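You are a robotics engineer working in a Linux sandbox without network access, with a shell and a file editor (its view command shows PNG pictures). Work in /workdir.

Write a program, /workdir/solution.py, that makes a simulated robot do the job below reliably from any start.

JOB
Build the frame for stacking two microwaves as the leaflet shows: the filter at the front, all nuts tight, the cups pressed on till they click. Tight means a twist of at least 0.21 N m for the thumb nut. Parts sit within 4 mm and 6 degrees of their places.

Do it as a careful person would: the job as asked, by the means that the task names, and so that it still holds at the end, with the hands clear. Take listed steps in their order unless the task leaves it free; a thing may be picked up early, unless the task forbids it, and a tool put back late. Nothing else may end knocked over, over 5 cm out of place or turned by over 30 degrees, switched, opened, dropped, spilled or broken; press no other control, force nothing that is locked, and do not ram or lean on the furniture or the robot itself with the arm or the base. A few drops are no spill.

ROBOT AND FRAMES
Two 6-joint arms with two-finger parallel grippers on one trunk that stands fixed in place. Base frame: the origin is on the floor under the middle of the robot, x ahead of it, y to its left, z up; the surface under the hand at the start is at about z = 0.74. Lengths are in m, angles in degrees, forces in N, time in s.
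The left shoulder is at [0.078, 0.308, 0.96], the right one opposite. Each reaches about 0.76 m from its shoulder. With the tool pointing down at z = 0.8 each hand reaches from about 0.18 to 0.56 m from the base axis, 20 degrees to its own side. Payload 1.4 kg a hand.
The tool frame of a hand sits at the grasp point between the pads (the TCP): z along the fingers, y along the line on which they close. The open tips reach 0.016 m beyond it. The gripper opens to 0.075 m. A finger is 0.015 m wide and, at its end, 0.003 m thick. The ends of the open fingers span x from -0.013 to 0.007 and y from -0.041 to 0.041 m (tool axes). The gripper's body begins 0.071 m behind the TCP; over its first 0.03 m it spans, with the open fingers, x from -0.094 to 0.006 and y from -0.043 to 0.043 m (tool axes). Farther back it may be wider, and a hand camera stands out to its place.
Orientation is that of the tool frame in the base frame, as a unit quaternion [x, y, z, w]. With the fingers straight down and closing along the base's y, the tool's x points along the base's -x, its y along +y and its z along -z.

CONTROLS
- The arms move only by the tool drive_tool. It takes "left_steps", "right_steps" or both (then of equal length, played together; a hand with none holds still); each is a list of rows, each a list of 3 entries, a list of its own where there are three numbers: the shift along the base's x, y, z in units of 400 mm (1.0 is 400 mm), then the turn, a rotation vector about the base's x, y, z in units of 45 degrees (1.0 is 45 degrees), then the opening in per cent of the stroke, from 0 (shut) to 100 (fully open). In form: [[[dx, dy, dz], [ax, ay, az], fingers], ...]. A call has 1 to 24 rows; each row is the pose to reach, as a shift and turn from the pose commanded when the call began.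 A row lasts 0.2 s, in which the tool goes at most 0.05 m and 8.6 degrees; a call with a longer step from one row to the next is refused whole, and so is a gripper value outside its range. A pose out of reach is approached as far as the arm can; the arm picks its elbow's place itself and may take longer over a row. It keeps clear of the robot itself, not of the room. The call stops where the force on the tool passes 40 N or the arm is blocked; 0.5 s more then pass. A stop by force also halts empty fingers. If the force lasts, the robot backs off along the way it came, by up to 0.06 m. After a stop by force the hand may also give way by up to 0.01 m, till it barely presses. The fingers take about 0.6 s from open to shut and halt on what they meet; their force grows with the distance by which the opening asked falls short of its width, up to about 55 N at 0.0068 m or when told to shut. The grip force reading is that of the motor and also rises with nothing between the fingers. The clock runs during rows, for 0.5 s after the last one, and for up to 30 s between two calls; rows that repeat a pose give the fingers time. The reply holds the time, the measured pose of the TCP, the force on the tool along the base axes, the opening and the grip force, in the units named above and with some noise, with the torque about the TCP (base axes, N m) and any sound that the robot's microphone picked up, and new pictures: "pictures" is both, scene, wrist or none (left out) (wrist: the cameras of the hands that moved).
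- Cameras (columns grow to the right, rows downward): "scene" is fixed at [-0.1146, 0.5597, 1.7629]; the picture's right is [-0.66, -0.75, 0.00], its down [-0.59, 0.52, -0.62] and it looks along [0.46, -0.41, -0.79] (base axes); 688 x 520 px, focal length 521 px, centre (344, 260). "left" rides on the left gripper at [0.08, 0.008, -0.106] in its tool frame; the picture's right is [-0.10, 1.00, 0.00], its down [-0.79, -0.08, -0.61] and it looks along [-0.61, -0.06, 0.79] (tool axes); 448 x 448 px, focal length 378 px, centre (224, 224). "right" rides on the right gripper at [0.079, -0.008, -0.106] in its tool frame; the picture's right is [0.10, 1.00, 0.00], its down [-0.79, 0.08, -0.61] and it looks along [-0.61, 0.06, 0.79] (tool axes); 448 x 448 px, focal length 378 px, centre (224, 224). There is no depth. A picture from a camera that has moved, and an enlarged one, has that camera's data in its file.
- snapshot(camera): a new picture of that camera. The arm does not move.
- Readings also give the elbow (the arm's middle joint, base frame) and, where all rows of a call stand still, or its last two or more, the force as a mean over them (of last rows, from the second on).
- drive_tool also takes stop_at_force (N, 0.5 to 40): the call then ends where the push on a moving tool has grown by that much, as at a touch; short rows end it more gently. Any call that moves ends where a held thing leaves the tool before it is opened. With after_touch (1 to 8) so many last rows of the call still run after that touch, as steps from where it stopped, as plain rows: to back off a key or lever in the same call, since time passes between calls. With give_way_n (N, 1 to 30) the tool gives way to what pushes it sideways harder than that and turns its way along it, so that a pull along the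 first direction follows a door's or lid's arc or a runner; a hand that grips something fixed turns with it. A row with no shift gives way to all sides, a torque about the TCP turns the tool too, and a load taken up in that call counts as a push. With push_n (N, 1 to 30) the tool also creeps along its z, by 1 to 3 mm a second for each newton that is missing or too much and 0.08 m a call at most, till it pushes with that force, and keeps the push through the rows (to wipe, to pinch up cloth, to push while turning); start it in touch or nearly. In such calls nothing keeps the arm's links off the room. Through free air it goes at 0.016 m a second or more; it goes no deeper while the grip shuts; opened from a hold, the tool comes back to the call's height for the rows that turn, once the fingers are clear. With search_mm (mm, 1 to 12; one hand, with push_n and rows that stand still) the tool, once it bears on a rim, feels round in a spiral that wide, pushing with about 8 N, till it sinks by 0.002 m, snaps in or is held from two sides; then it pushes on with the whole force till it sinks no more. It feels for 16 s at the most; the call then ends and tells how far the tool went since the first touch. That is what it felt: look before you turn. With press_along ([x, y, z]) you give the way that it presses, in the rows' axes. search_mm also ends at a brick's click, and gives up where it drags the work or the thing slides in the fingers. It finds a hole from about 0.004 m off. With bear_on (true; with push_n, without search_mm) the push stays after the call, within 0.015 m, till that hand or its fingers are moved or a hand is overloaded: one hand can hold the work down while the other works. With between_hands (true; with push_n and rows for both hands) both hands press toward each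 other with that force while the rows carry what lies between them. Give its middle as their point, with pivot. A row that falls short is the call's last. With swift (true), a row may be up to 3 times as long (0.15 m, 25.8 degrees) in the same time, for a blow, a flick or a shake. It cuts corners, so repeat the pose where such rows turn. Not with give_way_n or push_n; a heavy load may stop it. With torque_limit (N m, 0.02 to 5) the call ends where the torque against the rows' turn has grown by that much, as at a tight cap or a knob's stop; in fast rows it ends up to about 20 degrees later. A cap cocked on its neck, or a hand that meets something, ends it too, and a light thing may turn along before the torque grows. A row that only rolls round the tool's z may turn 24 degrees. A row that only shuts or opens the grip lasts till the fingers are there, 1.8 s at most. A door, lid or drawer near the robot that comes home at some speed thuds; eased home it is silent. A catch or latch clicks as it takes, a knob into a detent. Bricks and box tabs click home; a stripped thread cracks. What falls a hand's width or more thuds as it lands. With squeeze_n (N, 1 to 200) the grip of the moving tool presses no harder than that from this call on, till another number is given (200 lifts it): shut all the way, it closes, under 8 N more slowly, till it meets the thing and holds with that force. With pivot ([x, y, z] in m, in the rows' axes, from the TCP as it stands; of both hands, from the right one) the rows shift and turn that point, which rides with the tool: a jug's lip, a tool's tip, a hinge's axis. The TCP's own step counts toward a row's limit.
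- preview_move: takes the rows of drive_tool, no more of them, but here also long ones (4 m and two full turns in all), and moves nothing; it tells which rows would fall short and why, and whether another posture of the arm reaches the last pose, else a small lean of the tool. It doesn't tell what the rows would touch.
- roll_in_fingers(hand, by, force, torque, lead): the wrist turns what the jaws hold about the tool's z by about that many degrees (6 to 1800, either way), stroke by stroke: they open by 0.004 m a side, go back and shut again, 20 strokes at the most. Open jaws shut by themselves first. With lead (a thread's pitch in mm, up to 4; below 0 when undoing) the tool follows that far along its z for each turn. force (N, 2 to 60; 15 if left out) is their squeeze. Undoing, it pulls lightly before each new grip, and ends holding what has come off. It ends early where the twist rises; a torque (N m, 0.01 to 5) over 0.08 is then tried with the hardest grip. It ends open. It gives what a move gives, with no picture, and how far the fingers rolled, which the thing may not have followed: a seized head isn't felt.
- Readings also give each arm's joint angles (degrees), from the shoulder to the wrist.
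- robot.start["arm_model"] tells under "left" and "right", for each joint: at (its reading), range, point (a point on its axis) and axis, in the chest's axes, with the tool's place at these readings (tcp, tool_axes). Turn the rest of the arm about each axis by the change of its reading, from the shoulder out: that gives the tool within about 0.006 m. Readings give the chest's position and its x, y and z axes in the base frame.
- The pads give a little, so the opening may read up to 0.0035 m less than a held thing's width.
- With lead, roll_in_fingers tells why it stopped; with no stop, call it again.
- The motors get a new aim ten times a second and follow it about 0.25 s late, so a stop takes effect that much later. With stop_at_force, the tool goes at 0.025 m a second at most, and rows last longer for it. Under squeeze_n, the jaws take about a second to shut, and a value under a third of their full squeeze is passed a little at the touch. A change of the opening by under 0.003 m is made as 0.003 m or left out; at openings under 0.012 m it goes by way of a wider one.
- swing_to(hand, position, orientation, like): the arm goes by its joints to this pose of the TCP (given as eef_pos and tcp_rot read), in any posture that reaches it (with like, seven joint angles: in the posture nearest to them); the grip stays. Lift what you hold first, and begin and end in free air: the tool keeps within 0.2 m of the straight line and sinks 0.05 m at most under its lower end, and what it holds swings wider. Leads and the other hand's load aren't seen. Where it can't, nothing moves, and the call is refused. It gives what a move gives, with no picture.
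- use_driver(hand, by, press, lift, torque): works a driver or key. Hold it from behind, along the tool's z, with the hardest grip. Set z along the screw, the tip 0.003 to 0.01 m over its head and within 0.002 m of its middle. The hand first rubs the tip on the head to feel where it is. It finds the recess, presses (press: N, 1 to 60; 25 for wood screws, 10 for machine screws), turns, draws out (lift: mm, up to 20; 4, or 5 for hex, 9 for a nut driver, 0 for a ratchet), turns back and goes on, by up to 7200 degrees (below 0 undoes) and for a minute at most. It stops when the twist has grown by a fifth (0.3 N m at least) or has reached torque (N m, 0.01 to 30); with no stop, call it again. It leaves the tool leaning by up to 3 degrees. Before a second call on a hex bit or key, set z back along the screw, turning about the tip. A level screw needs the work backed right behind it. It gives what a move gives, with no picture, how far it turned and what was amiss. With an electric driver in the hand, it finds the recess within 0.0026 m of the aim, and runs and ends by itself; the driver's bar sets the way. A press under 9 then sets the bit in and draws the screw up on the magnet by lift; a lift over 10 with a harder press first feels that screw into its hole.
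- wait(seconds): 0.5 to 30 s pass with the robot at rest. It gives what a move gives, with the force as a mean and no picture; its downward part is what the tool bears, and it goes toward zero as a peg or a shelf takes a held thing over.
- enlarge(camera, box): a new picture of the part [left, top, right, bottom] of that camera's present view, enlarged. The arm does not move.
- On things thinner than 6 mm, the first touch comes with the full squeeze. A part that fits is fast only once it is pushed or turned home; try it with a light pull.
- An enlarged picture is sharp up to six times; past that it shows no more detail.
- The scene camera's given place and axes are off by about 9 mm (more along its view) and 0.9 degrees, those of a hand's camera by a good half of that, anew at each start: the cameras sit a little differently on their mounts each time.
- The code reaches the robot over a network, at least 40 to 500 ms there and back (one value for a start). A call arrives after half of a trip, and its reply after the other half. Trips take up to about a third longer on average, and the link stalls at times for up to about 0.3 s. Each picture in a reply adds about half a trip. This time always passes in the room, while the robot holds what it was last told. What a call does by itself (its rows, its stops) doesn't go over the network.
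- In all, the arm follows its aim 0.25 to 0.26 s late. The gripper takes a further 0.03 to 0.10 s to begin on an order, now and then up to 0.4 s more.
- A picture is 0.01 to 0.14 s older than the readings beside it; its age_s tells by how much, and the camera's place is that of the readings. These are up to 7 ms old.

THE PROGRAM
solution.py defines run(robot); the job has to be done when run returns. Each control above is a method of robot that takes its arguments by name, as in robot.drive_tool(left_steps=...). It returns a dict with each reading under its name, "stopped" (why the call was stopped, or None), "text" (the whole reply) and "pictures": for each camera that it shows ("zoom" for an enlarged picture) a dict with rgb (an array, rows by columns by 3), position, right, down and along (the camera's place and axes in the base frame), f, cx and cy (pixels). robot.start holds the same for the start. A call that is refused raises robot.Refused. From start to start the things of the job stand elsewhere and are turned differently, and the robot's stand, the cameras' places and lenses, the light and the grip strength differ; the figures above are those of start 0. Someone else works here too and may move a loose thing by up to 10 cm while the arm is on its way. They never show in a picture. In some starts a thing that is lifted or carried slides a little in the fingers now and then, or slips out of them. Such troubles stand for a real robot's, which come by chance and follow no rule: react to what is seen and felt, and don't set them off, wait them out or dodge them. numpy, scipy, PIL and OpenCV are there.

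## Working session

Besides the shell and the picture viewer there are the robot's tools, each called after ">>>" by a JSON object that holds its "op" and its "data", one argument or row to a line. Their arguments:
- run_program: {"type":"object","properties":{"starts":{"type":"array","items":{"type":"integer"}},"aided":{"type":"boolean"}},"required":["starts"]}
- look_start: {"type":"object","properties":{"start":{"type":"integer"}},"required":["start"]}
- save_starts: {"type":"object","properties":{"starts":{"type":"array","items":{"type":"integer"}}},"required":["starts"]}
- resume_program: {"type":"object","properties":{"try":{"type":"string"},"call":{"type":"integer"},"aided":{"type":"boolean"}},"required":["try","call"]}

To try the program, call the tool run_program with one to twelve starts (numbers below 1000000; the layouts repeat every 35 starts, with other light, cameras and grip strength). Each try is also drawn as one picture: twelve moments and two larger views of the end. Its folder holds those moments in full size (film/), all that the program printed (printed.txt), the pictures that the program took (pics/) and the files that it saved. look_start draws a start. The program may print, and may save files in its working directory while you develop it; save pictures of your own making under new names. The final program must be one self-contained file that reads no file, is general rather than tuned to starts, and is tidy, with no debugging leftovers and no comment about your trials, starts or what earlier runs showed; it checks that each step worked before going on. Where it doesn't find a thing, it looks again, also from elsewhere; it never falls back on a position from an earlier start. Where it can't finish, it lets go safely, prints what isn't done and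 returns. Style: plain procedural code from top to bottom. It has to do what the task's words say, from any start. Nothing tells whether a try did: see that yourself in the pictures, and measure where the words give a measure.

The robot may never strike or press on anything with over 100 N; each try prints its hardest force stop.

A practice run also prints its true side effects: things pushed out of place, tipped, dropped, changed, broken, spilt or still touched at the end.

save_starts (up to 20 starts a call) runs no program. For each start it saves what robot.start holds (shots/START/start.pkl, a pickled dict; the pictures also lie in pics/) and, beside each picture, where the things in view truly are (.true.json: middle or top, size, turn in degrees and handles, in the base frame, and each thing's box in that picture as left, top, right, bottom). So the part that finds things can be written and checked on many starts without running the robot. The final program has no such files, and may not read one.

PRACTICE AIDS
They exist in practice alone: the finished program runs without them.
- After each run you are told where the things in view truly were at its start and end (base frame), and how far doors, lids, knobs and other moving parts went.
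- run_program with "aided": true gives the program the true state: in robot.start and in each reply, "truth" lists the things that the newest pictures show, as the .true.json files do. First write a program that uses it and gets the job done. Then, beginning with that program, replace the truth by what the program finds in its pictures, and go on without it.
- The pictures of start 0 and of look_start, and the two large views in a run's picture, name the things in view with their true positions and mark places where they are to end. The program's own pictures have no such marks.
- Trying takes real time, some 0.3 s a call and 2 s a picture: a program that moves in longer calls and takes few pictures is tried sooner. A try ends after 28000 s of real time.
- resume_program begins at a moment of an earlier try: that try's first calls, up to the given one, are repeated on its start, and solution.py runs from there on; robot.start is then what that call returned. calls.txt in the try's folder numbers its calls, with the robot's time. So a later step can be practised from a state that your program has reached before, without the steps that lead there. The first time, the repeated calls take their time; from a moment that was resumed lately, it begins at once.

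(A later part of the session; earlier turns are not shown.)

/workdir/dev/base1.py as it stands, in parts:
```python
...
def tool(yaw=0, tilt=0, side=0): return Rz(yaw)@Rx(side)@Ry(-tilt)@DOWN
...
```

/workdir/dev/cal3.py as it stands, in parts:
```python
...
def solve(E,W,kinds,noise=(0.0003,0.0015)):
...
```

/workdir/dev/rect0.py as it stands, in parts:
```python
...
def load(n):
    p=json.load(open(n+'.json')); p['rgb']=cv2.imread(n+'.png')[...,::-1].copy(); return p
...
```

```bash
cd /workdir; cat dev/vis0.py; cat dev/cal3.py
```

```text
import numpy as np, cv2
from scipy.spatial.transform import Rotation as Rot
from scipy.ndimage import gaussian_filter1d
def T(p=(0,0,0), R=None):
    M=np.eye(4); M[:3,3]=p
    if R is not None: M[:3,:3]=R
    return M
def twist(x): return T(x[:3], Rot.from_rotvec(x[3:]).as_matrix())
def untwist(M): return np.r_[M[:3,3], Rot.from_matrix(M[:3,:3]).as_rotvec()]
inv=np.linalg.inv
def xf(M,P): return np.asarray(P)@M[:3,:3].T+M[:3,3]
def cam_pose(pic):
    R=np.array([pic['right'],pic['down'],pic['along']],float).T
    return T(pic['position'], Rot.from_matrix(R).as_matrix())
def project(pic,X):
    z=np.maximum(X[...,2:],1e-3)
    return X[...,:2]/z*pic['f']+[pic['cx'],pic['cy']]
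def rect(cx,cy,z,a,b):
    c=[(cx-a,cy-b,z),(cx+a,cy-b,z),(cx+a,cy+b,z),(cx-a,cy+b,z)]
    return [(c[i],c[(i+1)%4]) for i in range(4)]
def samples(model, eye, pic, M, spacing):
    P=[];D=[];K=[]
    segs=[(np.array(a,float),np.array(b,float),k) for k,(a,b) in enumerate(model['lines'])]
    for j,(x,y,z0,z1,r) in enumerate(model.get('cyl',[])):
        v=eye[:2]-[x,y]; d=np.hypot(*v)
        if d<=r*1.01: continue
        for s in (1,-1):
            a=np.arctan2(v[1],v[0])+s*np.arccos(r/d)
            segs.append((np.array([x+r*np.cos(a),y+r*np.sin(a),z0]),np.array([x+r*np.cos(a),y+r*np.sin(a),z1]),100+2*j+(s>0)))
    for a,b,k in segs:
        t=np.linspace(0,1,60)[:,None]; X=xf(M,a+(b-a)*t); u=project(pic,X)
        ok=(X[:,2]>0.03)&(u>-30).all(1)&(u<np.array(pic['rgb'].shape[1::-1])+30).all(1)
        L=np.r_[0,np.cumsum(np.linalg.norm(np.diff(u,axis=0),axis=1)*(ok[1:]&ok[:-1]))]
        n=int(L[-1]/spacing)
        if n<1: continue
        tt=np.interp((np.arange(n)+.5)/n*L[-1],L,t[:,0])[:,None]
        P.append(a+(b-a)*tt); D.append(np.tile((b-a)/np.linalg.norm(b-a),(n,1))); K+= [k]*n
    if not P: return np.zeros((0,3)),np.zeros((0,3)),np.zeros(0,int)
    return np.vstack(P),np.vstack(D),np.array(K)
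def profiles(img,u,n,L):
    t=np.c_[-n[:,1],n[:,0]]; s=np.arange(-L-2,L+3)
    G=(u[:,None,None]+n[:,None,None]*s[None,None,:,None]+t[:,None,None]*np.array([-2,-1,0,1,2.])[None,:,None,None]-0.5).astype(np.float32)
    V=cv2.remap(img,G[...,0].reshape(len(u),-1),G[...,1].reshape(len(u),-1),cv2.INTER_LINEAR,borderMode=cv2.BORDER_REPLICATE)
    return V.reshape(len(u),5,len(s),-1).mean(1)
def fit(pic, model, M, C, img, mask, spacing=6, levels=(40,12,5,3), rng=np.random.default_rng(0)):
    """M: object->camera; C prior cov of twist in camera frame"""
    M0=M.copy(); Ci=inv(C); post=C
    for L in levels:
        P,D,K=samples(model,inv(M)[:3,3],pic,M,spacing)
        X=xf(M,P); u=project(pic,X); t=project(pic,xf(M,P+D*1e-4))-u; t/=np.linalg.norm(t,axis=1)[:,None]; n=np.c_[t[:,1],-t[:,0]]
        ui=np.round(u).astype(int); ok=(ui>=2).all(1)&(ui<446).all(1); ok[ok]=mask[ui[ok,1],ui[ok,0]]
        X,u,n,K,P=X[ok],u[ok],n[ok],K[ok],P[ok]
        if len(X)<10: return None
        g=np.c_[n*pic['f']/X[:,2:], -(n*X[:,:2]).sum(1)*pic['f']/X[:,2]**2]
        J=np.c_[g,np.cross(X,g)]
        V=profiles(img,u,n,L); Mk=profiles(mask.astype(np.float32),u,n,L)[...,0]>0.99
        E=np.linalg.norm(gaussian_filter1d(V,1.0,axis=1,order=1),axis=2)*Mk
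        x0=untwist(M@inv(M0))
        if L>6:
            sc=gaussian_filter1d(np.minimum(E,0.03)/0.03,L/15,axis=1)
            mu=-x0 if L==levels[0] else np.zeros(6); cov=C if L==levels[0] else inv(Ci+J.T@J/len(J)/(L/3)**2)
            for it in range(6):
                d=rng.multivariate_normal(mu,cov,3000)
                idx=np.clip(np.round(d@J.T).astype(int)+L+2,0,2*L+4)
                s=sc[np.arange(len(J)),idx].sum(1)-0.5*(((d+x0)@Ci)*(d+x0)).sum(1)
                top=d[np.argsort(-s)[:40]]; mu=top[0]; cov=np.cov((top).T)+cov*0.03
            M=twist(mu)@M; continue
        k=np.argmax((E*np.exp(-0.5*((np.arange(2*L+5)-L-2)/(L*0.8))**2))[:,1:-1],axis=1)+1; i=np.arange(len(k))
        a,b,c=E[i,k-1],E[i,k],E[i,k+1]
        r=k-L-2+np.clip(0.5*(a-c)/np.minimum(a-2*b+c,-1e-9),-1,1)
        w0=np.clip(b/0.02,0,1)**2*(b>=a)*(b>=c)
        d=np.zeros(6)
        for sg in (2,1.5,1,0.7,0.7):
            w=w0/(1+((r-J@d)/sg)**2)**2/0.5**2
            H=(J.T*w)@J+Ci; d=np.linalg.solve(H,(J.T*w)@r-Ci@x0)
        M=twist(d)@M; post=inv(H)
    res=r-J@d
    return dict(M=M,post=post,res=res,w=w*0.25,u=u+n*r[:,None],n=n,K=K,P=P)
def draw(pic,model,M,img=None,col=(0,255,0),sc=1):
    if img is None: img=cv2.resize(np.ascontiguousarray(pic['rgb']),None,fx=sc,fy=sc)
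    P,D,K=samples(model,inv(M)[:3,3],pic,M,4)
    for u in project(pic,xf(M,P)): cv2.circle(img,tuple(np.round((u*sc-0.5)*16).astype(int)),8,col,-1,cv2.LINE_AA,4)
    return img
def prep(pic):
    a=np.log(pic['rgb'].astype(np.float32)+12)
    l=a.mean(2,keepdims=True)
    return np.concatenate([l*0.7,(a-l)*2.5],2)
exec(open('/workdir/dev/cal2.py').read().split("if __name__")[0])
def torque(h,q):
    Fr=frames(h,q); p,R=fk(h,q)
    ms=[(1,1.3,(Fr[1][0]+Fr[2][0])/2),(2,0.9,(Fr[2][0]+Fr[3][0])/2),(3,0.45,(Fr[3][0]+Fr[4][0])/2),(4,0.35,Fr[4][0]),(5,0.8,p-0.044*R[:,0]-0.1*R[:,2])]
    return np.array([sum(m*Fr[j][1]@np.cross(c-Fr[j][0],[0,0,-9.81]) for k,m,c in ms if k>=j) for j in range(6)])
def feats(d,kinds):
    h,q=d['h'],d['q']; Fr=frames(h,q); tau=torque(h,q); cols=[];names=[];pr=[]
    tw=[np.r_[np.cross(p,a),a]*np.pi/180 for p,a,A in Fr]
    C=cam_pose(d['pic'])
    def add(n,v,s): cols.append(v); names.append(n); pr.append(s)
    qc=ik(h,*d['cmd'])
    for j in range(6):
        add(f'o{j}',tw[j],5)
        if 'gain' in kinds: add(f'g{j}',tw[j]*np.radians(q[j]-[0,20,90,60,90,0][j]),3)
        if 'tau' in kinds and j in (1,2,3,4): add(f't{j}',tw[j]*tau[j],2)
        if 'sin' in kinds: add(f's{j}',tw[j]*np.sin(np.radians(q[j])),3); add(f'c{j}',tw[j]*np.cos(np.radians(q[j])),3)
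        if 'sin2' in kinds: add(f'S{j}',tw[j]*np.sin(2*np.radians(q[j])),1); add(f'C{j}',tw[j]*np.cos(2*np.radians(q[j])),1)
        if 'back' in kinds: add(f'b{j}',tw[j]*np.sign(q[j]-d['prev'][j]),1)
        if 'lag' in kinds: add(f'l{j}',tw[j]*(q[j]-qc[j]),1)
        if 'geo' in kinds:
            p,a,A=Fr[j]
            for k in range(3): add(f'p{j}{k}',np.r_[A[:,k],0,0,0]*1e-3,2); add(f'r{j}{k}',np.r_[np.cross(p,A[:,k]),A[:,k]]*np.pi/180,0.5)
    for k in range(3):
        add(f'cp{k}',np.r_[C[:3,k],0,0,0]*1e-3,6); add(f'cr{k}',np.r_[np.cross(C[:3,3],C[:3,k]),C[:3,k]]*np.pi/180,1)
        add(f'wp{k}',np.r_[np.eye(3)[k],0,0,0]*1e-3,0.4 if 'base' not in kinds else 10); add(f'wr{k}',np.r_[np.cross([0.45,0,0.74],np.eye(3)[k]),np.eye(3)[k]]*np.pi/180,[0.01,0.01,0.3][k] if 'base' not in kinds else 3)
    return np.array(cols).T,names,np.array(pr)
def Ad(M):
    R=M[:3,:3]; p=M[:3,3]; S=np.cross(np.eye(3),p)
    return np.block([[R,S@R],[np.zeros((3,3)),R]])
from scipy.linalg import logm, expm
def lg(M):
    L=np.real(logm(M)); return np.r_[L[:3,3],L[2,1],L[0,2],L[1,0]]
def ex(x):
    L=np.zeros((4,4)); L[:3,:3]=np.cross(np.eye(3),x[3:]); L[:3,3]=x[:3]; return expm(L)
def solve(E,W,kinds,noise=(0.0003,0.0015)):
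    A=[];b=[];Ws=[]
    for d in E:
        F=d['fit']; Ct=W@inv(F['M']); Cr=cam_pose(d['pic']); J,names,pr=feats(d,kinds)
        G=Ad(inv(Ct)); y=lg(Ct@inv(Cr))
        C=F['post']*2+np.diag([noise[0]**2]*3+[noise[1]**2]*3); L=np.linalg.cholesky(inv(C)).T
        A.append(L@G@J); b.append(L@G@y)
    w=np.ones(len(E))
    for it in range(8):
        H=sum(wi*a.T@a for wi,a in zip(w,A))+np.diag(1/pr**2); x=np.linalg.solve(H,sum(wi*a.T@y for wi,a,y in zip(w,A,b)))
        r=np.array([((y-a@x)**2).sum() for a,y in zip(A,b)]); w=1/(1+r/30)
    loo=[]
    for wi,a,y in zip(w,A,b):
        x2=np.linalg.solve(H-wi*a.T@a,H@x-wi*a.T@y); loo.append(((y-a@x2)**2).sum())
    return x,names,np.median(r),np.median(loo),np.sqrt(np.diag(inv(H)))
if __name__=='__main__':
  for run in sys.argv[1:]:
    W,D,TH=pickle.load(open(f'/tmp/{run}b.pkl','rb'))
    for h in SIDE:
        E=[d for d in D if d['h']==h]
        for i,d in enumerate(E): d['prev']=E[i-1]['q'] if i else np.array([-45,0,100,70,90,0])
        print(run,h)
        for kinds in (['tau'],['gain'],['sin'],['geo'],['back'],['lag'],['tau','base'],['tau','gain'],['tau','sin'],['tau','back'],['tau','geo'],['tau','gain','back'],['tau','sin','sin2'],['tau','sin','sin2','back']):
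            x,n,r,loo,sd=solve(E,W,kinds); print('  ',kinds,'%.1f %.1f'%(r,loo))
```

View /workdir/start0/pics/000_scene.png

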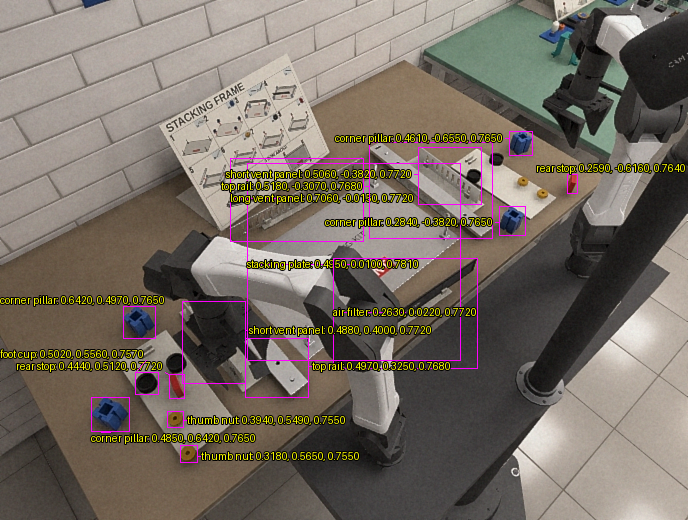

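```bash
cd /workdir; cat dev/cal2.py | head -40; cat dev/tab.py; ls runs; ls runs/005_start0/pics | head -50; python3 -c "
import json
d=json.load(open('shots/0/pics/000_scene.true.json'))
print(json.dumps(d)[:3500])"; which gcc cc g++ clang; python3 -V; python3 -c "import numba" ; pip list 2>/dev/null | head -40
```

```text
exec(open('/workdir/dev/base1.py').read()); exec(open('/workdir/dev/vis0.py').read())
from scipy.optimize import least_squares
def frames(h,q):
    s=SIDE[h]; out=[]
    A=Rz(-s*q[0]); p=np.array([0.06,0.3*s,0.96]); out.append((p,np.array([0,0,-s*1.]),A)); p=p+A@[0.02,0,0]
    A=A@Ry(q[1]); out.append((p,A[:,1],A)); p=p+A@[0,0,0.264]
    A=A@Ry(q[2]-90); out.append((p,A[:,1],A)); p=p+A@[0.245,0,0.06]
    A=A@Ry(q[3]-90); out.append((p,A[:,1],A)); p=p+A@[0,0,-0.074]
    A=A@Rx(s*(q[4]-90)); out.append((p,s*A[:,0],A)); A=A@Rz(s*q[5]); out.append((p,s*A[:,2],A))
    return out
if __name__=='__main__':
  for run in sys.argv[1:]:
    W,D,TH=pickle.load(open(f'/tmp/{run}b.pkl','rb'))
    for h in SIDE:
        print(run,h)
        for d in D:
            if d['h']!=h: continue
            F=d['fit']; Ct=W@inv(F['M']); Cr=cam_pose(d['pic'])
            Tt=Ct@inv(d['mount'])
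            sd=np.sqrt(np.diag(F['post']))
            if sd[3:].max()>0.003: continue
            qe=ik(h,Tt[:3,3],Tt[:3,:3])
            print(np.round(d['q']), 'tcp',np.round((Tt[:3,3]-d['T'][:3,3])*1000,1),'rot',np.round(Rot.from_matrix(Ct[:3,:3]@Cr[:3,:3].T).as_rotvec(degrees=True),1),'dq',np.round(qe-d['q'],1) if qe is not None else None, 'sd %.2f'%np.degrees(sd[3:].max()))
import json, pickle, numpy as np
def truth(s):
    out={}
    for c in ('scene','left','right'):
        for t in json.load(open(f'/workdir/shots/{s}/pics/000_{c}.true.json'))['things']:
            out[(t['name'],tuple(t['centre']))]=t
    return list(out.values())
if __name__=='__main__':
  from collections import defaultdict
  D=defaultdict(list)
  for s in range(20):
    for t in truth(s): D[t['name']].append((s,t))
  for n,l in D.items():
    print(n, l[0][1]['size'], set(tuple(t['size']) for s,t in l), set(k for s,t in l for k in t))
    by=defaultdict(list)
    for s,t in l: by[s].append(t)
    for s in by: print('  ',s,' | '.join('%.3f %.3f z%.3f %4d%s'%(t['centre'][0],t['centre'][1],t['foot_top_z'][0],t['yaw'],' T%d'%t['tilt'] if t['tilt'] else '') for t in by[s]))
002_start1
003_start0
004_start0
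005_start0
006_start0
006_start1
007_start0
008_start0
009_start0
010_start1
000_left.json
000_left.png
000_right.json
000_right.png
000_scene.json
000_scene.png
002_left.json
002_left.png
003_zoom.json
003_zoom.png
005_left.json
005_left.png
006_zoom.json
006_zoom.png
009_left.json
009_left.png
010_zoom.json
010_zoom.png
012_left.json
012_left.png
013_zoom.json
013_zoom.png
015_left.json
015_left.png
016_zoom.json
016_zoom.png
019_left.json
019_left.png
020_zoom.json
020_zoom.png
022_left.json
022_left.png
023_zoom.json
023_zoom.png
025_left.json
025_left.png
026_zoom.json
026_zoom.png
029_left.json
029_left.png
031_left.json
031_left.png
032_zoom.json
032_zoom.png
033_zoom.json
033_zoom.png
034_zoom.json
034_zoom.png
035_zoom.json
035_zoom.png
{"time_s": 0.0, "things": [{"name": "stacking plate", "centre": [0.495, 0.01, 0.781], "size": [0.52, 0.32, 0.083], "yaw": -89.0, "tilt": 0, "foot_top_z": [0.74, 0.823], "box": [247, 163, 460, 360]}, {"name": "air filter", "centre": [0.263, 0.022, 0.772], "size": [0.43, 0.003, 0.048], "yaw": -94.0, "tilt": 0, "foot_top_z": [0.748, 0.796], "box": [333, 258, 477, 368]}, {"name": "short vent panel", "centre": [0.488, 0.4, 0.772], "size": [0.23, 0.003, 0.048], "yaw": 0.0, "tilt": 0, "foot_top_z": [0.748, 0.796], "box": [182, 301, 245, 383]}, {"name": "top rail", "centre": [0.497, 0.325, 0.768], "size": [0.045, 0.437, 0.017], "yaw": -90.0, "tilt": 0, "foot_top_z": [0.76, 0.777], "box": [245, 338, 308, 397]}, {"name": "rear stop", "centre": [0.444, 0.512, 0.772], "size": [0.036, 0.014, 0.049], "yaw": -13.0, "tilt": 0, "foot_top_z": [0.748, 0.797], "box": [169, 374, 184, 398]}, {"name": "corner pillar", "centre": [0.485, 0.642, 0.765], "size": [0.04, 0.04, 0.05], "yaw": 26.0, "tilt": 0, "foot_top_z": [0.74, 0.79], "box": [91, 397, 129, 431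]}, {"name": "corner pillar", "centre": [0.642, 0.497, 0.765], "size": [0.04, 0.04, 0.05], "yaw": -77.0, "tilt": 0, "foot_top_z": [0.74, 0.79], "box": [123, 306, 155, 338]}, {"name": "long vent panel", "centre": [0.706, -0.015, 0.772], "size": [0.43, 0.003, 0.048], "yaw": -93.0, "tilt": 0, "foot_top_z": [0.748, 0.796], "box": [230, 158, 363, 241]}, {"name": "short vent panel", "centre": [0.506, -0.382, 0.772], "size": [0.23, 0.003, 0.048], "yaw": -2.0, "tilt": 0, "foot_top_z": [0.748, 0.796], "box": [418, 147, 481, 204]}, {"name": "top rail", "centre": [0.518, -0.307, 0.768], "size": [0.045, 0.437, 0.017], "yaw": -92.0, "tilt": 0, "foot_top_z": [0.76, 0.777], "box": [369, 142, 492, 238]}, {"name": "rear stop", "centre": [0.259, -0.616, 0.764], "size": [0.036, 0.014, 0.049], "yaw": -58.0, "tilt": 0, "foot_top_z": [0.74, 0.789], "box": [567, 174, 577, 193]}, {"name": "corner pillar", "centre": [0.284, -0.382, 0.765], "size": [0.04, 0.04, 0.05], "yaw": 95.0, "tilt": 0, "foot_top_z": [0.74, 0.79], "box": [499, 206, 525, 235]}, {"name": "corner pillar", "centre": [0.461, -0.655, 0.765], "size": [0.04, 0.04, 0.05], "yaw": 165.0, "tilt": 0, "foot_top_z": [0.74, 0.79], "box": [509, 131, 532, 155]}, {"name": "thumb nut", "centre": [0.318, 0.565, 0.755], "size": [0.029, 0.029, 0.015], "yaw": -48.0, "tilt": 0, "foot_top_z": [0.748, 0.763], "box": [180, 445, 197, 462]}, {"name": "foot cup", "centre": [0.502, 0.556, 0.757], "size": [0.04, 0.04, 0.018], "yaw": -90.0, "tilt": 0, "foot_top_z": [0.748, 0.766], "box": [135, 372, 158, 394]}, {"name": "thumb nut", "centre": [0.394, 0.549, 0.755], "size": [0.029, 0.029, 0.015], "yaw": 10.0, "tilt": 0, "foot_top_z": [0.748, 0.763], "box": [167, 411, 183, 427]}]}
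Python 3.13.15which: no gcc in (/usr/local/sbin:/usr/local/bin:/usr/sbin:/usr/bin:/sbin:/bin)
which: no cc in (/usr/local/sbin:/usr/local/bin:/usr/sbin:/usr/bin:/sbin:/bin)
which: no g++ in (/usr/local/sbin:/usr/local/bin:/usr/sbin:/usr/bin:/sbin:/bin)
which: no clang in (/usr/local/sbin:/usr/local/bin:/usr/sbin:/usr/bin:/sbin:/bin)
Traceback (most recent call last):
  File "<string>", line 1, in <module>
    import numba
ModuleNotFoundError: No module named 'numba'
```

```bash
cd /workdir; ls runs/005_start0/pics/*left.png | wc -l; cat dev/mont.py; python3 dev/mont.py m.png 4 0.9 $(ls runs/005_start0/pics/*left.png | sed -n 2,13p); cat runs/005_start0/pics/002_left.json; cat runs/005_start0/pics/003_zoom.json; head -c 1500 runs/005_start0/calls.txt
```

```text
11
import sys
from PIL import Image, ImageDraw
def mont(files, out, cols=3, scale=1.0):
    ims=[Image.open(f).convert('RGB') for f in files]
    if scale!=1: ims=[m.resize((int(m.width*scale),int(m.height*scale)),Image.LANCZOS) for m in ims]
    w=max(m.width for m in ims); h=max(m.height for m in ims)
    rows=(len(ims)+cols-1)//cols
    W=Image.new('RGB',(w*min(cols,len(ims)),h*rows))
    for i,m in enumerate(ims):
        d=ImageDraw.Draw(m); d.text((3,3),files[i].split('/')[-1],fill=(255,255,0))
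        W.paste(m,(w*(i%cols),h*(i//cols)))
    W.save(out)
if __name__=='__main__':
    mont(sys.argv[4:], sys.argv[1], int(sys.argv[2]), float(sys.argv[3]))
{"position": [0.3537, 0.5734, 0.945], "right": [-0.4082, 0.9127, 0.0169], "down": [0.6694, 0.2867, 0.6854], "along": [0.6207, 0.2911, -0.728], "f": 378.3, "cx": 224.0, "cy": 224.0, "age_s": 0.116}{"position": [0.3539, 0.5735, 0.9452], "right": [-0.408, 0.9128, 0.0175], "down": [0.669, 0.2858, 0.6863], "along": [0.6214, 0.2916, -0.7272], "f": 1130.0, "cx": 194.1, "cy": 253.9, "age_s": 0.126}1 2.4 s drive_tool
2 2.5 s snapshot
3 2.6 s enlarge
4 4.4 s drive_tool
5 4.5 s snapshot
6 4.6 s enlarge
7 6.2 s drive_tool
8 6.3 s snapshot
9 6.4 s enlarge
10 8.0 s drive_tool
11 8.1 s snapshot
12 8.2 s enlarge
13 10.9 s drive_tool
14 10.9 s snapshot
15 11.1 s enlarge
16 12.9 s drive_tool
17 13.0 s snapshot
18 13.1 s enlarge
19 15.7 s drive_tool
20 15.8 s snapshot
21 15.9 s enlarge
22 17.5 s drive_tool
23 17.6 s snapshot
24 17.7 s enlarge
25 19.9 s drive_tool
26 20.0 s snapshot
27 21.8 s drive_tool
28 21.9 s snapshot
29 22.0 s enlarge
30 22.1 s enlarge
31 22.2 s enlarge
32 22.4 s enlarge
33 22.5 s enlarge
34 22.6 s enlarge
35 22.7 s enlarge
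36 22.8 s enlarge
37 22.9 s enlarge
38 23.1 s snapshot
```

View /workdir/m.png

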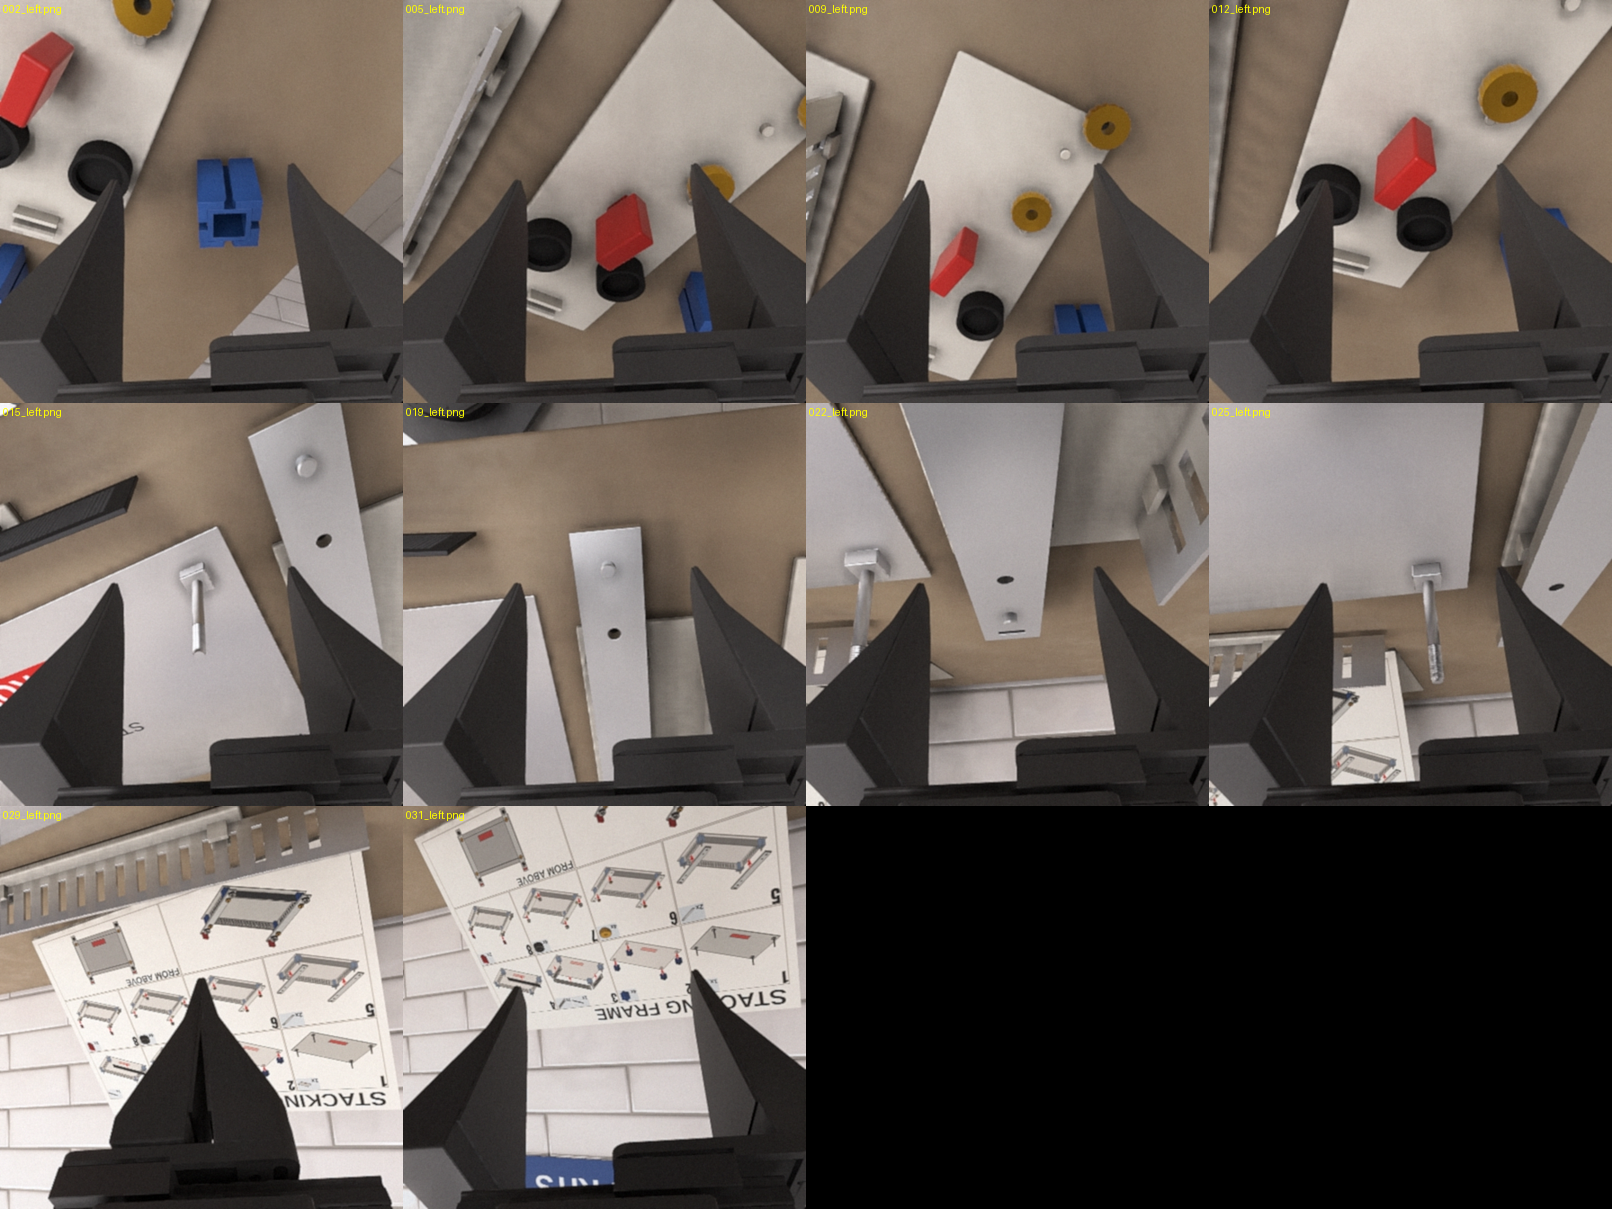

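```bash
mkdir -p /workdir/src; cd /workdir; df -h /workdir /tmp | tail -2
cat > src/10_geometry.py <<'EOF'
"""Builds the stacking frame for two microwaves with two soft arms.

One Kalman filter holds the errors of both arms and cameras and the pose of
every part. Edge models of the parts, fitted to the pictures, feed it.
Lengths are in metres, joint angles in degrees, poses are 4 x 4 matrices.
"""
import math

import cv2
import numpy as np
from scipy.ndimage import gaussian_filter1d
from scipy.spatial import ConvexHull
from scipy.spatial.transform import Rotation

MM = 0.001
DEG = math.pi / 180
TABLE = 0.74
SIDE = {'left': 1, 'right': -1}
OTHER = {'left': 'right', 'right': 'left'}
RANDOM = np.random.default_rng(1)


# ---------------------------------------------------------------- poses

def shift(x=0.0, y=0.0, z=0.0):
    pose = np.eye(4)
    pose[:3, 3] = x, y, z
    return pose


def turn(axis, degrees):
    i, j = (axis + 1) % 3, (axis + 2) % 3
    pose = np.eye(4)
    pose[i, i] = pose[j, j] = math.cos(degrees * DEG)
    pose[j, i] = math.sin(degrees * DEG)
    pose[i, j] = -pose[j, i]
    return pose


def twist(six):
    """The pose that a shift and a rotation vector stand for."""
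    pose = shift(*six[:3])
    pose[:3, :3] = cv2.Rodrigues(np.array(six[3:], float))[0]
    return pose


def untwist(pose):
    return np.r_[pose[:3, 3], Rotation.from_matrix(pose[:3, :3]).as_rotvec()]


def inverse(pose):
    back = np.eye(4)
    back[:3, :3] = pose[:3, :3].T
    back[:3, 3] = -pose[:3, :3].T @ pose[:3, 3]
    return back


def adjoint(pose):
    """Carries a small twist from a pose's own axes into its parent's."""
    out = np.zeros((6, 6))
    out[:3, :3] = out[3:, 3:] = pose[:3, :3]
    out[:3, 3:] = np.cross(pose[:3, 3], pose[:3, :3].T).T
    return out


def moved(pose, points):
    return np.asarray(points, float) @ pose[:3, :3].T + pose[:3, 3]


def between(a, b, share):
    step = untwist(inverse(a) @ b)
    return a @ twist(step * share)


def angle_between(a, b):
    cosine = (np.sum(a[:3, :3] * b[:3, :3]) - 1) / 2
    return math.acos(min(1.0, max(-1.0, cosine))) / DEG


def spread(x, y, z, about_x, about_y, about_z):
    """A covariance from deviations in millimetres and degrees."""
    return np.diag(np.array([x * MM, y * MM, z * MM,
                             about_x * DEG, about_y * DEG, about_z * DEG]) ** 2)


DOWN = turn(1, 180)


def pointing(yaw=0.0, tilt=0.0, side=0.0):
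    """The tool turned by yaw, its fingers tilted forward and sideways from straight down."""
    return turn(2, yaw) @ turn(0, side) @ turn(1, -tilt) @ DOWN


# ---------------------------------------------------------------- arm kinematics

LOW = np.array([-148.0, -88, 19, -88, 2, -118])
HIGH = np.array([173.0, 118, 175, 88, 178, 118])
JOINT_AXIS = (2, 1, 1, 1, 0, 2)
FLANGE = shift(-0.044, 0, -0.1663) @ DOWN


def arm_frames(hand, q):
    """The frame behind each of the six joints, then the tool's."""
    s = SIDE[hand]
    frames = [shift(0.06, 0.3 * s, 0.96) @ turn(2, -s * q[0])]
    frames.append(frames[-1] @ shift(0.02) @ turn(1, q[1]))
    frames.append(frames[-1] @ shift(z=0.264) @ turn(1, q[2] - 90))
    frames.append(frames[-1] @ shift(0.245, 0, 0.06) @ turn(1, q[3] - 90))
    frames.append(frames[-1] @ shift(z=-0.074) @ turn(0, s * (q[4] - 90)))
    frames.append(frames[-1] @ turn(2, s * q[5]))
    frames.append(frames[-1] @ FLANGE)
    return np.array(frames)


def joint_twists(hand, frames):
    """One column for each joint: the twist about the origin for a radian of it."""
    s = SIDE[hand]
    axes = frames[range(6), :3, JOINT_AXIS] * np.array([-s, 1, 1, 1, s, s])[:, None]
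    return np.c_[np.cross(frames[:6, :3, 3], axes), axes].T


def arm_joints(hand, tool):
    """The joint angles for a tool pose, or None out of reach."""
    s = SIDE[hand]
    wrist = tool[:3, 3] - 0.044 * tool[:3, 0] - 0.1663 * tool[:3, 2] - [0.06, 0.3 * s, 0.96]
    swing = math.atan2(wrist[1], wrist[0]) / DEG
    local = turn(2, -swing) @ tool
    pitch = math.atan2(local[0, 2], -local[2, 2])
    side = math.asin(min(1.0, max(-1.0, local[1, 2]))) / DEG
    out = math.hypot(wrist[0], wrist[1]) - 0.02 - 0.074 * math.sin(pitch)
    up = wrist[2] + 0.074 * math.cos(pitch)
    upper, fore = 0.264, math.hypot(0.245, 0.06)
    cosine = (out ** 2 + up ** 2 - upper ** 2 - fore ** 2) / (2 * upper * fore)
    if abs(cosine) > 1:
        return None
    bend = math.acos(cosine)
    shoulder = math.atan2(out, up) - math.atan2(fore * math.sin(bend), upper + fore * cosine)
    elbow = bend + math.atan2(0.06, 0.245)
    rest = turn(0, -side) @ turn(1, pitch / DEG) @ local @ DOWN
    return np.array([-s * swing, shoulder / DEG, elbow / DEG, 180 - (pitch + shoulder + elbow) / DEG,
                     90 + s * side, s * math.atan2(rest[1, 0], rest[0, 0]) / DEG])


def weight_torques(hand, q, load=None):
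    """What the arm's weight, and a load (mass, place in the tool frame), do to each joint."""
    frames = arm_frames(hand, q)
    at = frames[:, :3, 3]
    masses = [(1, 1.3, (at[1] + at[2]) / 2), (2, 0.9, (at[2] + at[3]) / 2),
              (3, 0.45, (at[3] + at[4]) / 2), (4, 0.35, at[4]),
              (5, 0.8, moved(frames[6], (-0.044, 0, -0.1)))]
    if load:
        masses.append((5, load[0], moved(frames[6], load[1])))
    wrenches = np.zeros((6, 6))
    for last, mass, place in masses:
        wrenches[:last + 1] += 9.81 * mass * np.array([0, 0, -1, -place[1], place[0], 0])
    return np.sum(wrenches * joint_twists(hand, frames).T, axis=1)


EOF
cat > src/30_filter.py <<'EOF'
# ---------------------------------------------------------------- the filter

SIZE = 300
BODY = {}    # name: kind, parent, pose in the parent's frame, columns in the filter
ARM = {}     # hand: readings, command, error terms, what it holds
FILTER = {}  # covariance, first free column
ARM_TERMS = np.r_[[0.0] * 6, 0.045, 0.1, 0.47, 0.9, -0.1, [0.0] * 6]
ARM_TERMS_SPREAD = np.r_[[2.5] * 6, 0.03, 0.06, 0.2, 0.4, 0.08, [0.04] * 6]
WANDER = np.array([0.03, 0.03, 0.04, 0.05, 0.05, 0.07])


def claim(count):
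    FILTER['used'] += count
    return slice(FILTER['used'] - count, FILTER['used'])


def put_body(name, kind, parent, pose, cov):
    """Enters a body, or enters it anew, knowing nothing of it but this."""
    columns = BODY[name]['columns'] if name in BODY else claim(6)
    BODY[name] = dict(kind=kind, parent=parent, pose=pose, columns=columns)
    FILTER['cov'][columns] = FILTER['cov'][:, columns] = 0
    FILTER['cov'][columns, columns] = cov


def loosen(name, cov):
    columns = BODY[name]['columns']
    FILTER['cov'][columns, columns] += cov


def error_terms(hand, q):
    """How zero offsets, flex, backlash and wander add to the joint readings."""
    held = ARM[hand]['held']
    load = held and (SHAPE[BODY[held]['kind']]['mass'] * ARM[hand]['share'], BODY[held]['pose'][:3, 3])
    flex = np.diag(weight_torques(hand, q, load))[:, 1:5]
    backlash = np.eye(6)[:, :1] * ARM[hand]['swung']
    return np.c_[np.eye(6), flex, backlash, np.eye(6)]


def joint_errors(hand, q):
    return error_terms(hand, q) @ ARM[hand]['terms']


def true_joints(hand):
    return ARM[hand]['q'] + joint_errors(hand, ARM[hand]['q'])


def true_frames(hand, q):
    return BODY[hand + ' base']['pose'] @ arm_frames(hand, q)


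def locate(name):
    """A body's or hand's pose in the room, and its twist's derivative by the filter's state."""
    if name is None:
        return np.eye(4), np.zeros((6, SIZE))
    if name in SIDE:
        arm = ARM[name]
        terms = error_terms(name, arm['q'])
        frames = true_frames(name, arm['q'] + terms @ arm['terms'])
        slope = locate(name + ' base')[1]
        slope[:, arm['columns']] = joint_twists(name, frames) @ terms * DEG
        return frames[6] @ arm['rounding'], slope
    pose, slope = locate(BODY[name]['parent'])
    pose = pose @ BODY[name]['pose']
    slope[:, BODY[name]['columns']] = adjoint(pose)
    return pose, slope


def where(name):
    if name is None or name in SIDE:
        return locate(name)[0]
    return where(BODY[name]['parent']) @ BODY[name]['pose']


def relative(name, frame):
    """A body's pose in another's frame, with the derivative of its twist in its own axes."""
    pose, slope = locate(name)
    base, base_slope = locate(frame)
    return inverse(base) @ pose, adjoint(inverse(pose)) @ (slope - base_slope)


def doubt(name, frame):
    slope = relative(name, frame)[1]
    return slope @ FILTER['cov'] @ slope.T


def fuse(name, frame, measured, information):
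    """Takes in a measured pose of one body in the frame of another."""
    pose, slope = relative(name, frame)
    cross = FILTER['cov'] @ slope.T
    prior = slope @ cross
    gain = cross @ np.linalg.solve(np.eye(6) + 1.002 * information @ prior, information)
    change = gain @ untwist(inverse(pose) @ measured)
    cov = FILTER['cov'] - gain @ cross.T
    FILTER['cov'] = (cov + cov.T) / 2
    for body in BODY.values():
        body['pose'] = body['pose'] @ twist(change[body['columns']])
    for arm in ARM.values():
        arm['terms'] = arm['terms'] + change[arm['columns']]


def attach(name, parent):
    """Lets a body ride with another from now on."""
    pose, slope = relative(name, parent)
    step = np.eye(SIZE)
    step[BODY[name]['columns']] = slope
    FILTER['cov'] = step @ FILTER['cov'] @ step.T
    BODY[name].update(parent=parent, pose=pose)


def take_readings(reply):
    """Notes where the arms are; their wander is forgotten as the joints move on."""
    for hand, arm in ARM.items():
        q = np.array(reply[hand + '_joint angles'], float)[[0, 1, 3, 4, 5, 6]]
        read = shift(*reply[hand + '_eef_pos'])
        read[:3, :3] = Rotation.from_quat(reply[hand + '_tcp_rot']).as_matrix()
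        travel = q - arm.get('q', q)
        keep = np.exp(-np.linalg.norm(travel) / 40 - 0.05 * (np.abs(travel).max() > 0.15))
        wander = slice(arm['columns'].stop - 6, arm['columns'].stop)
        FILTER['cov'][wander] *= keep
        FILTER['cov'][:, wander] *= keep
        FILTER['cov'][wander, wander] += np.diag(WANDER ** 2 * (1 - keep ** 2))
        arm['terms'][-6:] *= keep
        arm.update(q=q, read=read, rounding=inverse(arm_frames(hand, q)[6]) @ read,
                   swung=float(np.clip(arm['swung'] + travel[0] / 0.14, -1, 1)),
                   opening=reply[hand + '_opening'], squeeze=reply[hand + '_gripper_force'],
                   force=np.array(reply[hand + '_contact_force'], float))


def camera_pose(picture):
    pose = shift(*picture['position'])
    axes = np.array([picture['right'], picture['down'], picture['along']], float).T
    pose[:3, :3] = Rotation.from_matrix(axes).as_matrix()
    return pose


def start_filter(start):
    for table in (BODY, ARM, FILTER):
        table.clear()
    FILTER.update(cov=np.zeros((SIZE, SIZE)), used=0)
    for hand in SIDE:
        columns = claim(len(ARM_TERMS))
        FILTER['cov'][columns, columns] = np.diag(ARM_TERMS_SPREAD ** 2)
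        ARM[hand] = dict(columns=columns, terms=ARM_TERMS.copy(), held=None, share=1.0, swung=0.0, grip=100.0)
        foot = shift(0.06, 0.3 * SIDE[hand], 0.96)
        to_foot = adjoint(foot)
        put_body(hand + ' base', None, None, foot @ turn(1, -1.0) @ inverse(foot),
                 to_foot @ spread(3, 3, 5, 0.5, 0.5, 0.3) @ to_foot.T)
    take_readings(start)
    for hand, arm in ARM.items():
        mount = inverse(arm['read']) @ camera_pose(start['pictures'][hand])
        put_body(hand + ' camera', None, hand, mount, spread(3, 3, 7, 0.6, 0.6, 0.6))
        arm.update(command=arm['read'], mount=mount)
    put_body('scene camera', None, None, camera_pose(start['pictures']['scene']), spread(8, 8, 15, 1, 1, 1))


EOF
python3 - <<'EOF'
import pickle, numpy as np
exec(open('/workdir/src/10_geometry.py').read())
for s in range(0,20,3):
    r=pickle.load(open(f'/workdir/shots/{s}/start.pkl','rb'))
    for h in SIDE:
        q=np.array(r[h+'_joint angles'])[[0,1,3,4,5,6]]
        F=arm_frames(h,q)[6]
        print(s,h,np.round((F[:3,3]-r[h+'_eef_pos'])*1000,1), np.round(arm_joints(h,F)-q,3), r['chest position'], np.round(r[h+'_eef_pos'],2))
print(r.keys()); print(r['pictures']['left'].keys())
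EOF
```

```text
/dev/vda        252G  1.7G   80G   3% /
/dev/vda        252G  1.7G   80G   3% /
0 left [-0.   0.1 -0.1] [-0.  0. -0.  0.  0. -0.] [0.0, 0.0, 0.96] [0.28 0.43 0.97]
0 right [-0.3 -0.1 -0.5] [ 0. -0. -0.  0.  0.  0.] [0.0, 0.0, 0.96] [ 0.23 -0.49  1.02]
3 left [-0.2 -0.5 -0.2] [0. 0. 0. 0. 0. 0.] [-0.0, -0.0001, 0.9599] [0.24 0.49 0.98]
3 right [-0.3  0.1  0.3] [-0. -0. -0.  0.  0. -0.] [-0.0, -0.0001, 0.9599] [ 0.28 -0.43  1.  ]
6 left [-0.1  0.2  0.1] [ 0. -0.  0.  0.  0.  0.] [0.0001, 0.0002, 0.9599] [0.28 0.44 0.98]
6 right [0.1 0.1 0. ] [-0. -0.  0. -0.  0. -0.] [0.0001, 0.0002, 0.9599] [ 0.31 -0.3   0.98]
9 left [-0.2 -0.3  0.4] [ 0. -0.  0. -0.  0.  0.] [0.0001, -0.0003, 0.9599] [0.28 0.44 0.98]
9 right [ 0.1 -0.1  0.3] [ 0.  0.  0. -0.  0. -0.] [0.0001, -0.0003, 0.9599] [ 0.24 -0.49  0.98]
12 left [-0.1 -0.3  0.1] [ 0. -0.  0.  0.  0.  0.] [-0.0, -0.0001, 0.96] [0.26 0.47 1.  ]
12 right [ 0.  -0.  -0.1] [-0.  0. -0.  0.  0. -0.] [-0.0, -0.0001, 0.96] [ 0.3  -0.15  1.02]
15 left [-0.5  0.3 -0. ] [-0. -0.  0. -0.  0. -0.] [0.0001, -0.0, 0.96] [0.3  0.4  0.98]
15 right [-0.2 -0.  -0.3] [ 0. -0.  0. -0.  0.  0.] [0.0001, -0.0, 0.96] [ 0.21 -0.52  0.98]
18 left [ 0.2 -0.1  0. ] [-0. -0.  0. -0.  0. -0.] [-0.0, 0.0001, 0.9599] [0.3  0.4  0.98]
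18 right [-0.  -0.2  0.4] [ 0. -0. -0.  0.  0. -0.] [-0.0, 0.0001, 0.9599] [ 0.31 -0.24  0.98]
dict_keys(['stopped', 'text', 't', 'left_eef_pos', 'left_tcp_rot', 'left_contact_force', 'left_wrist_torque', 'left_opening', 'left_gripper_force', 'left_joint angles', 'left_elbow', 'right_eef_pos', 'right_tcp_rot', 'right_contact_force', 'right_wrist_torque', 'right_opening', 'right_gripper_force', 'right_joint angles', 'right_elbow', 'chest position', 'chest axes', 'pictures', 'arm_model'])
dict_keys(['position', 'right', 'down', 'along', 'f', 'cx', 'cy', 'age_s', 'rgb'])
```

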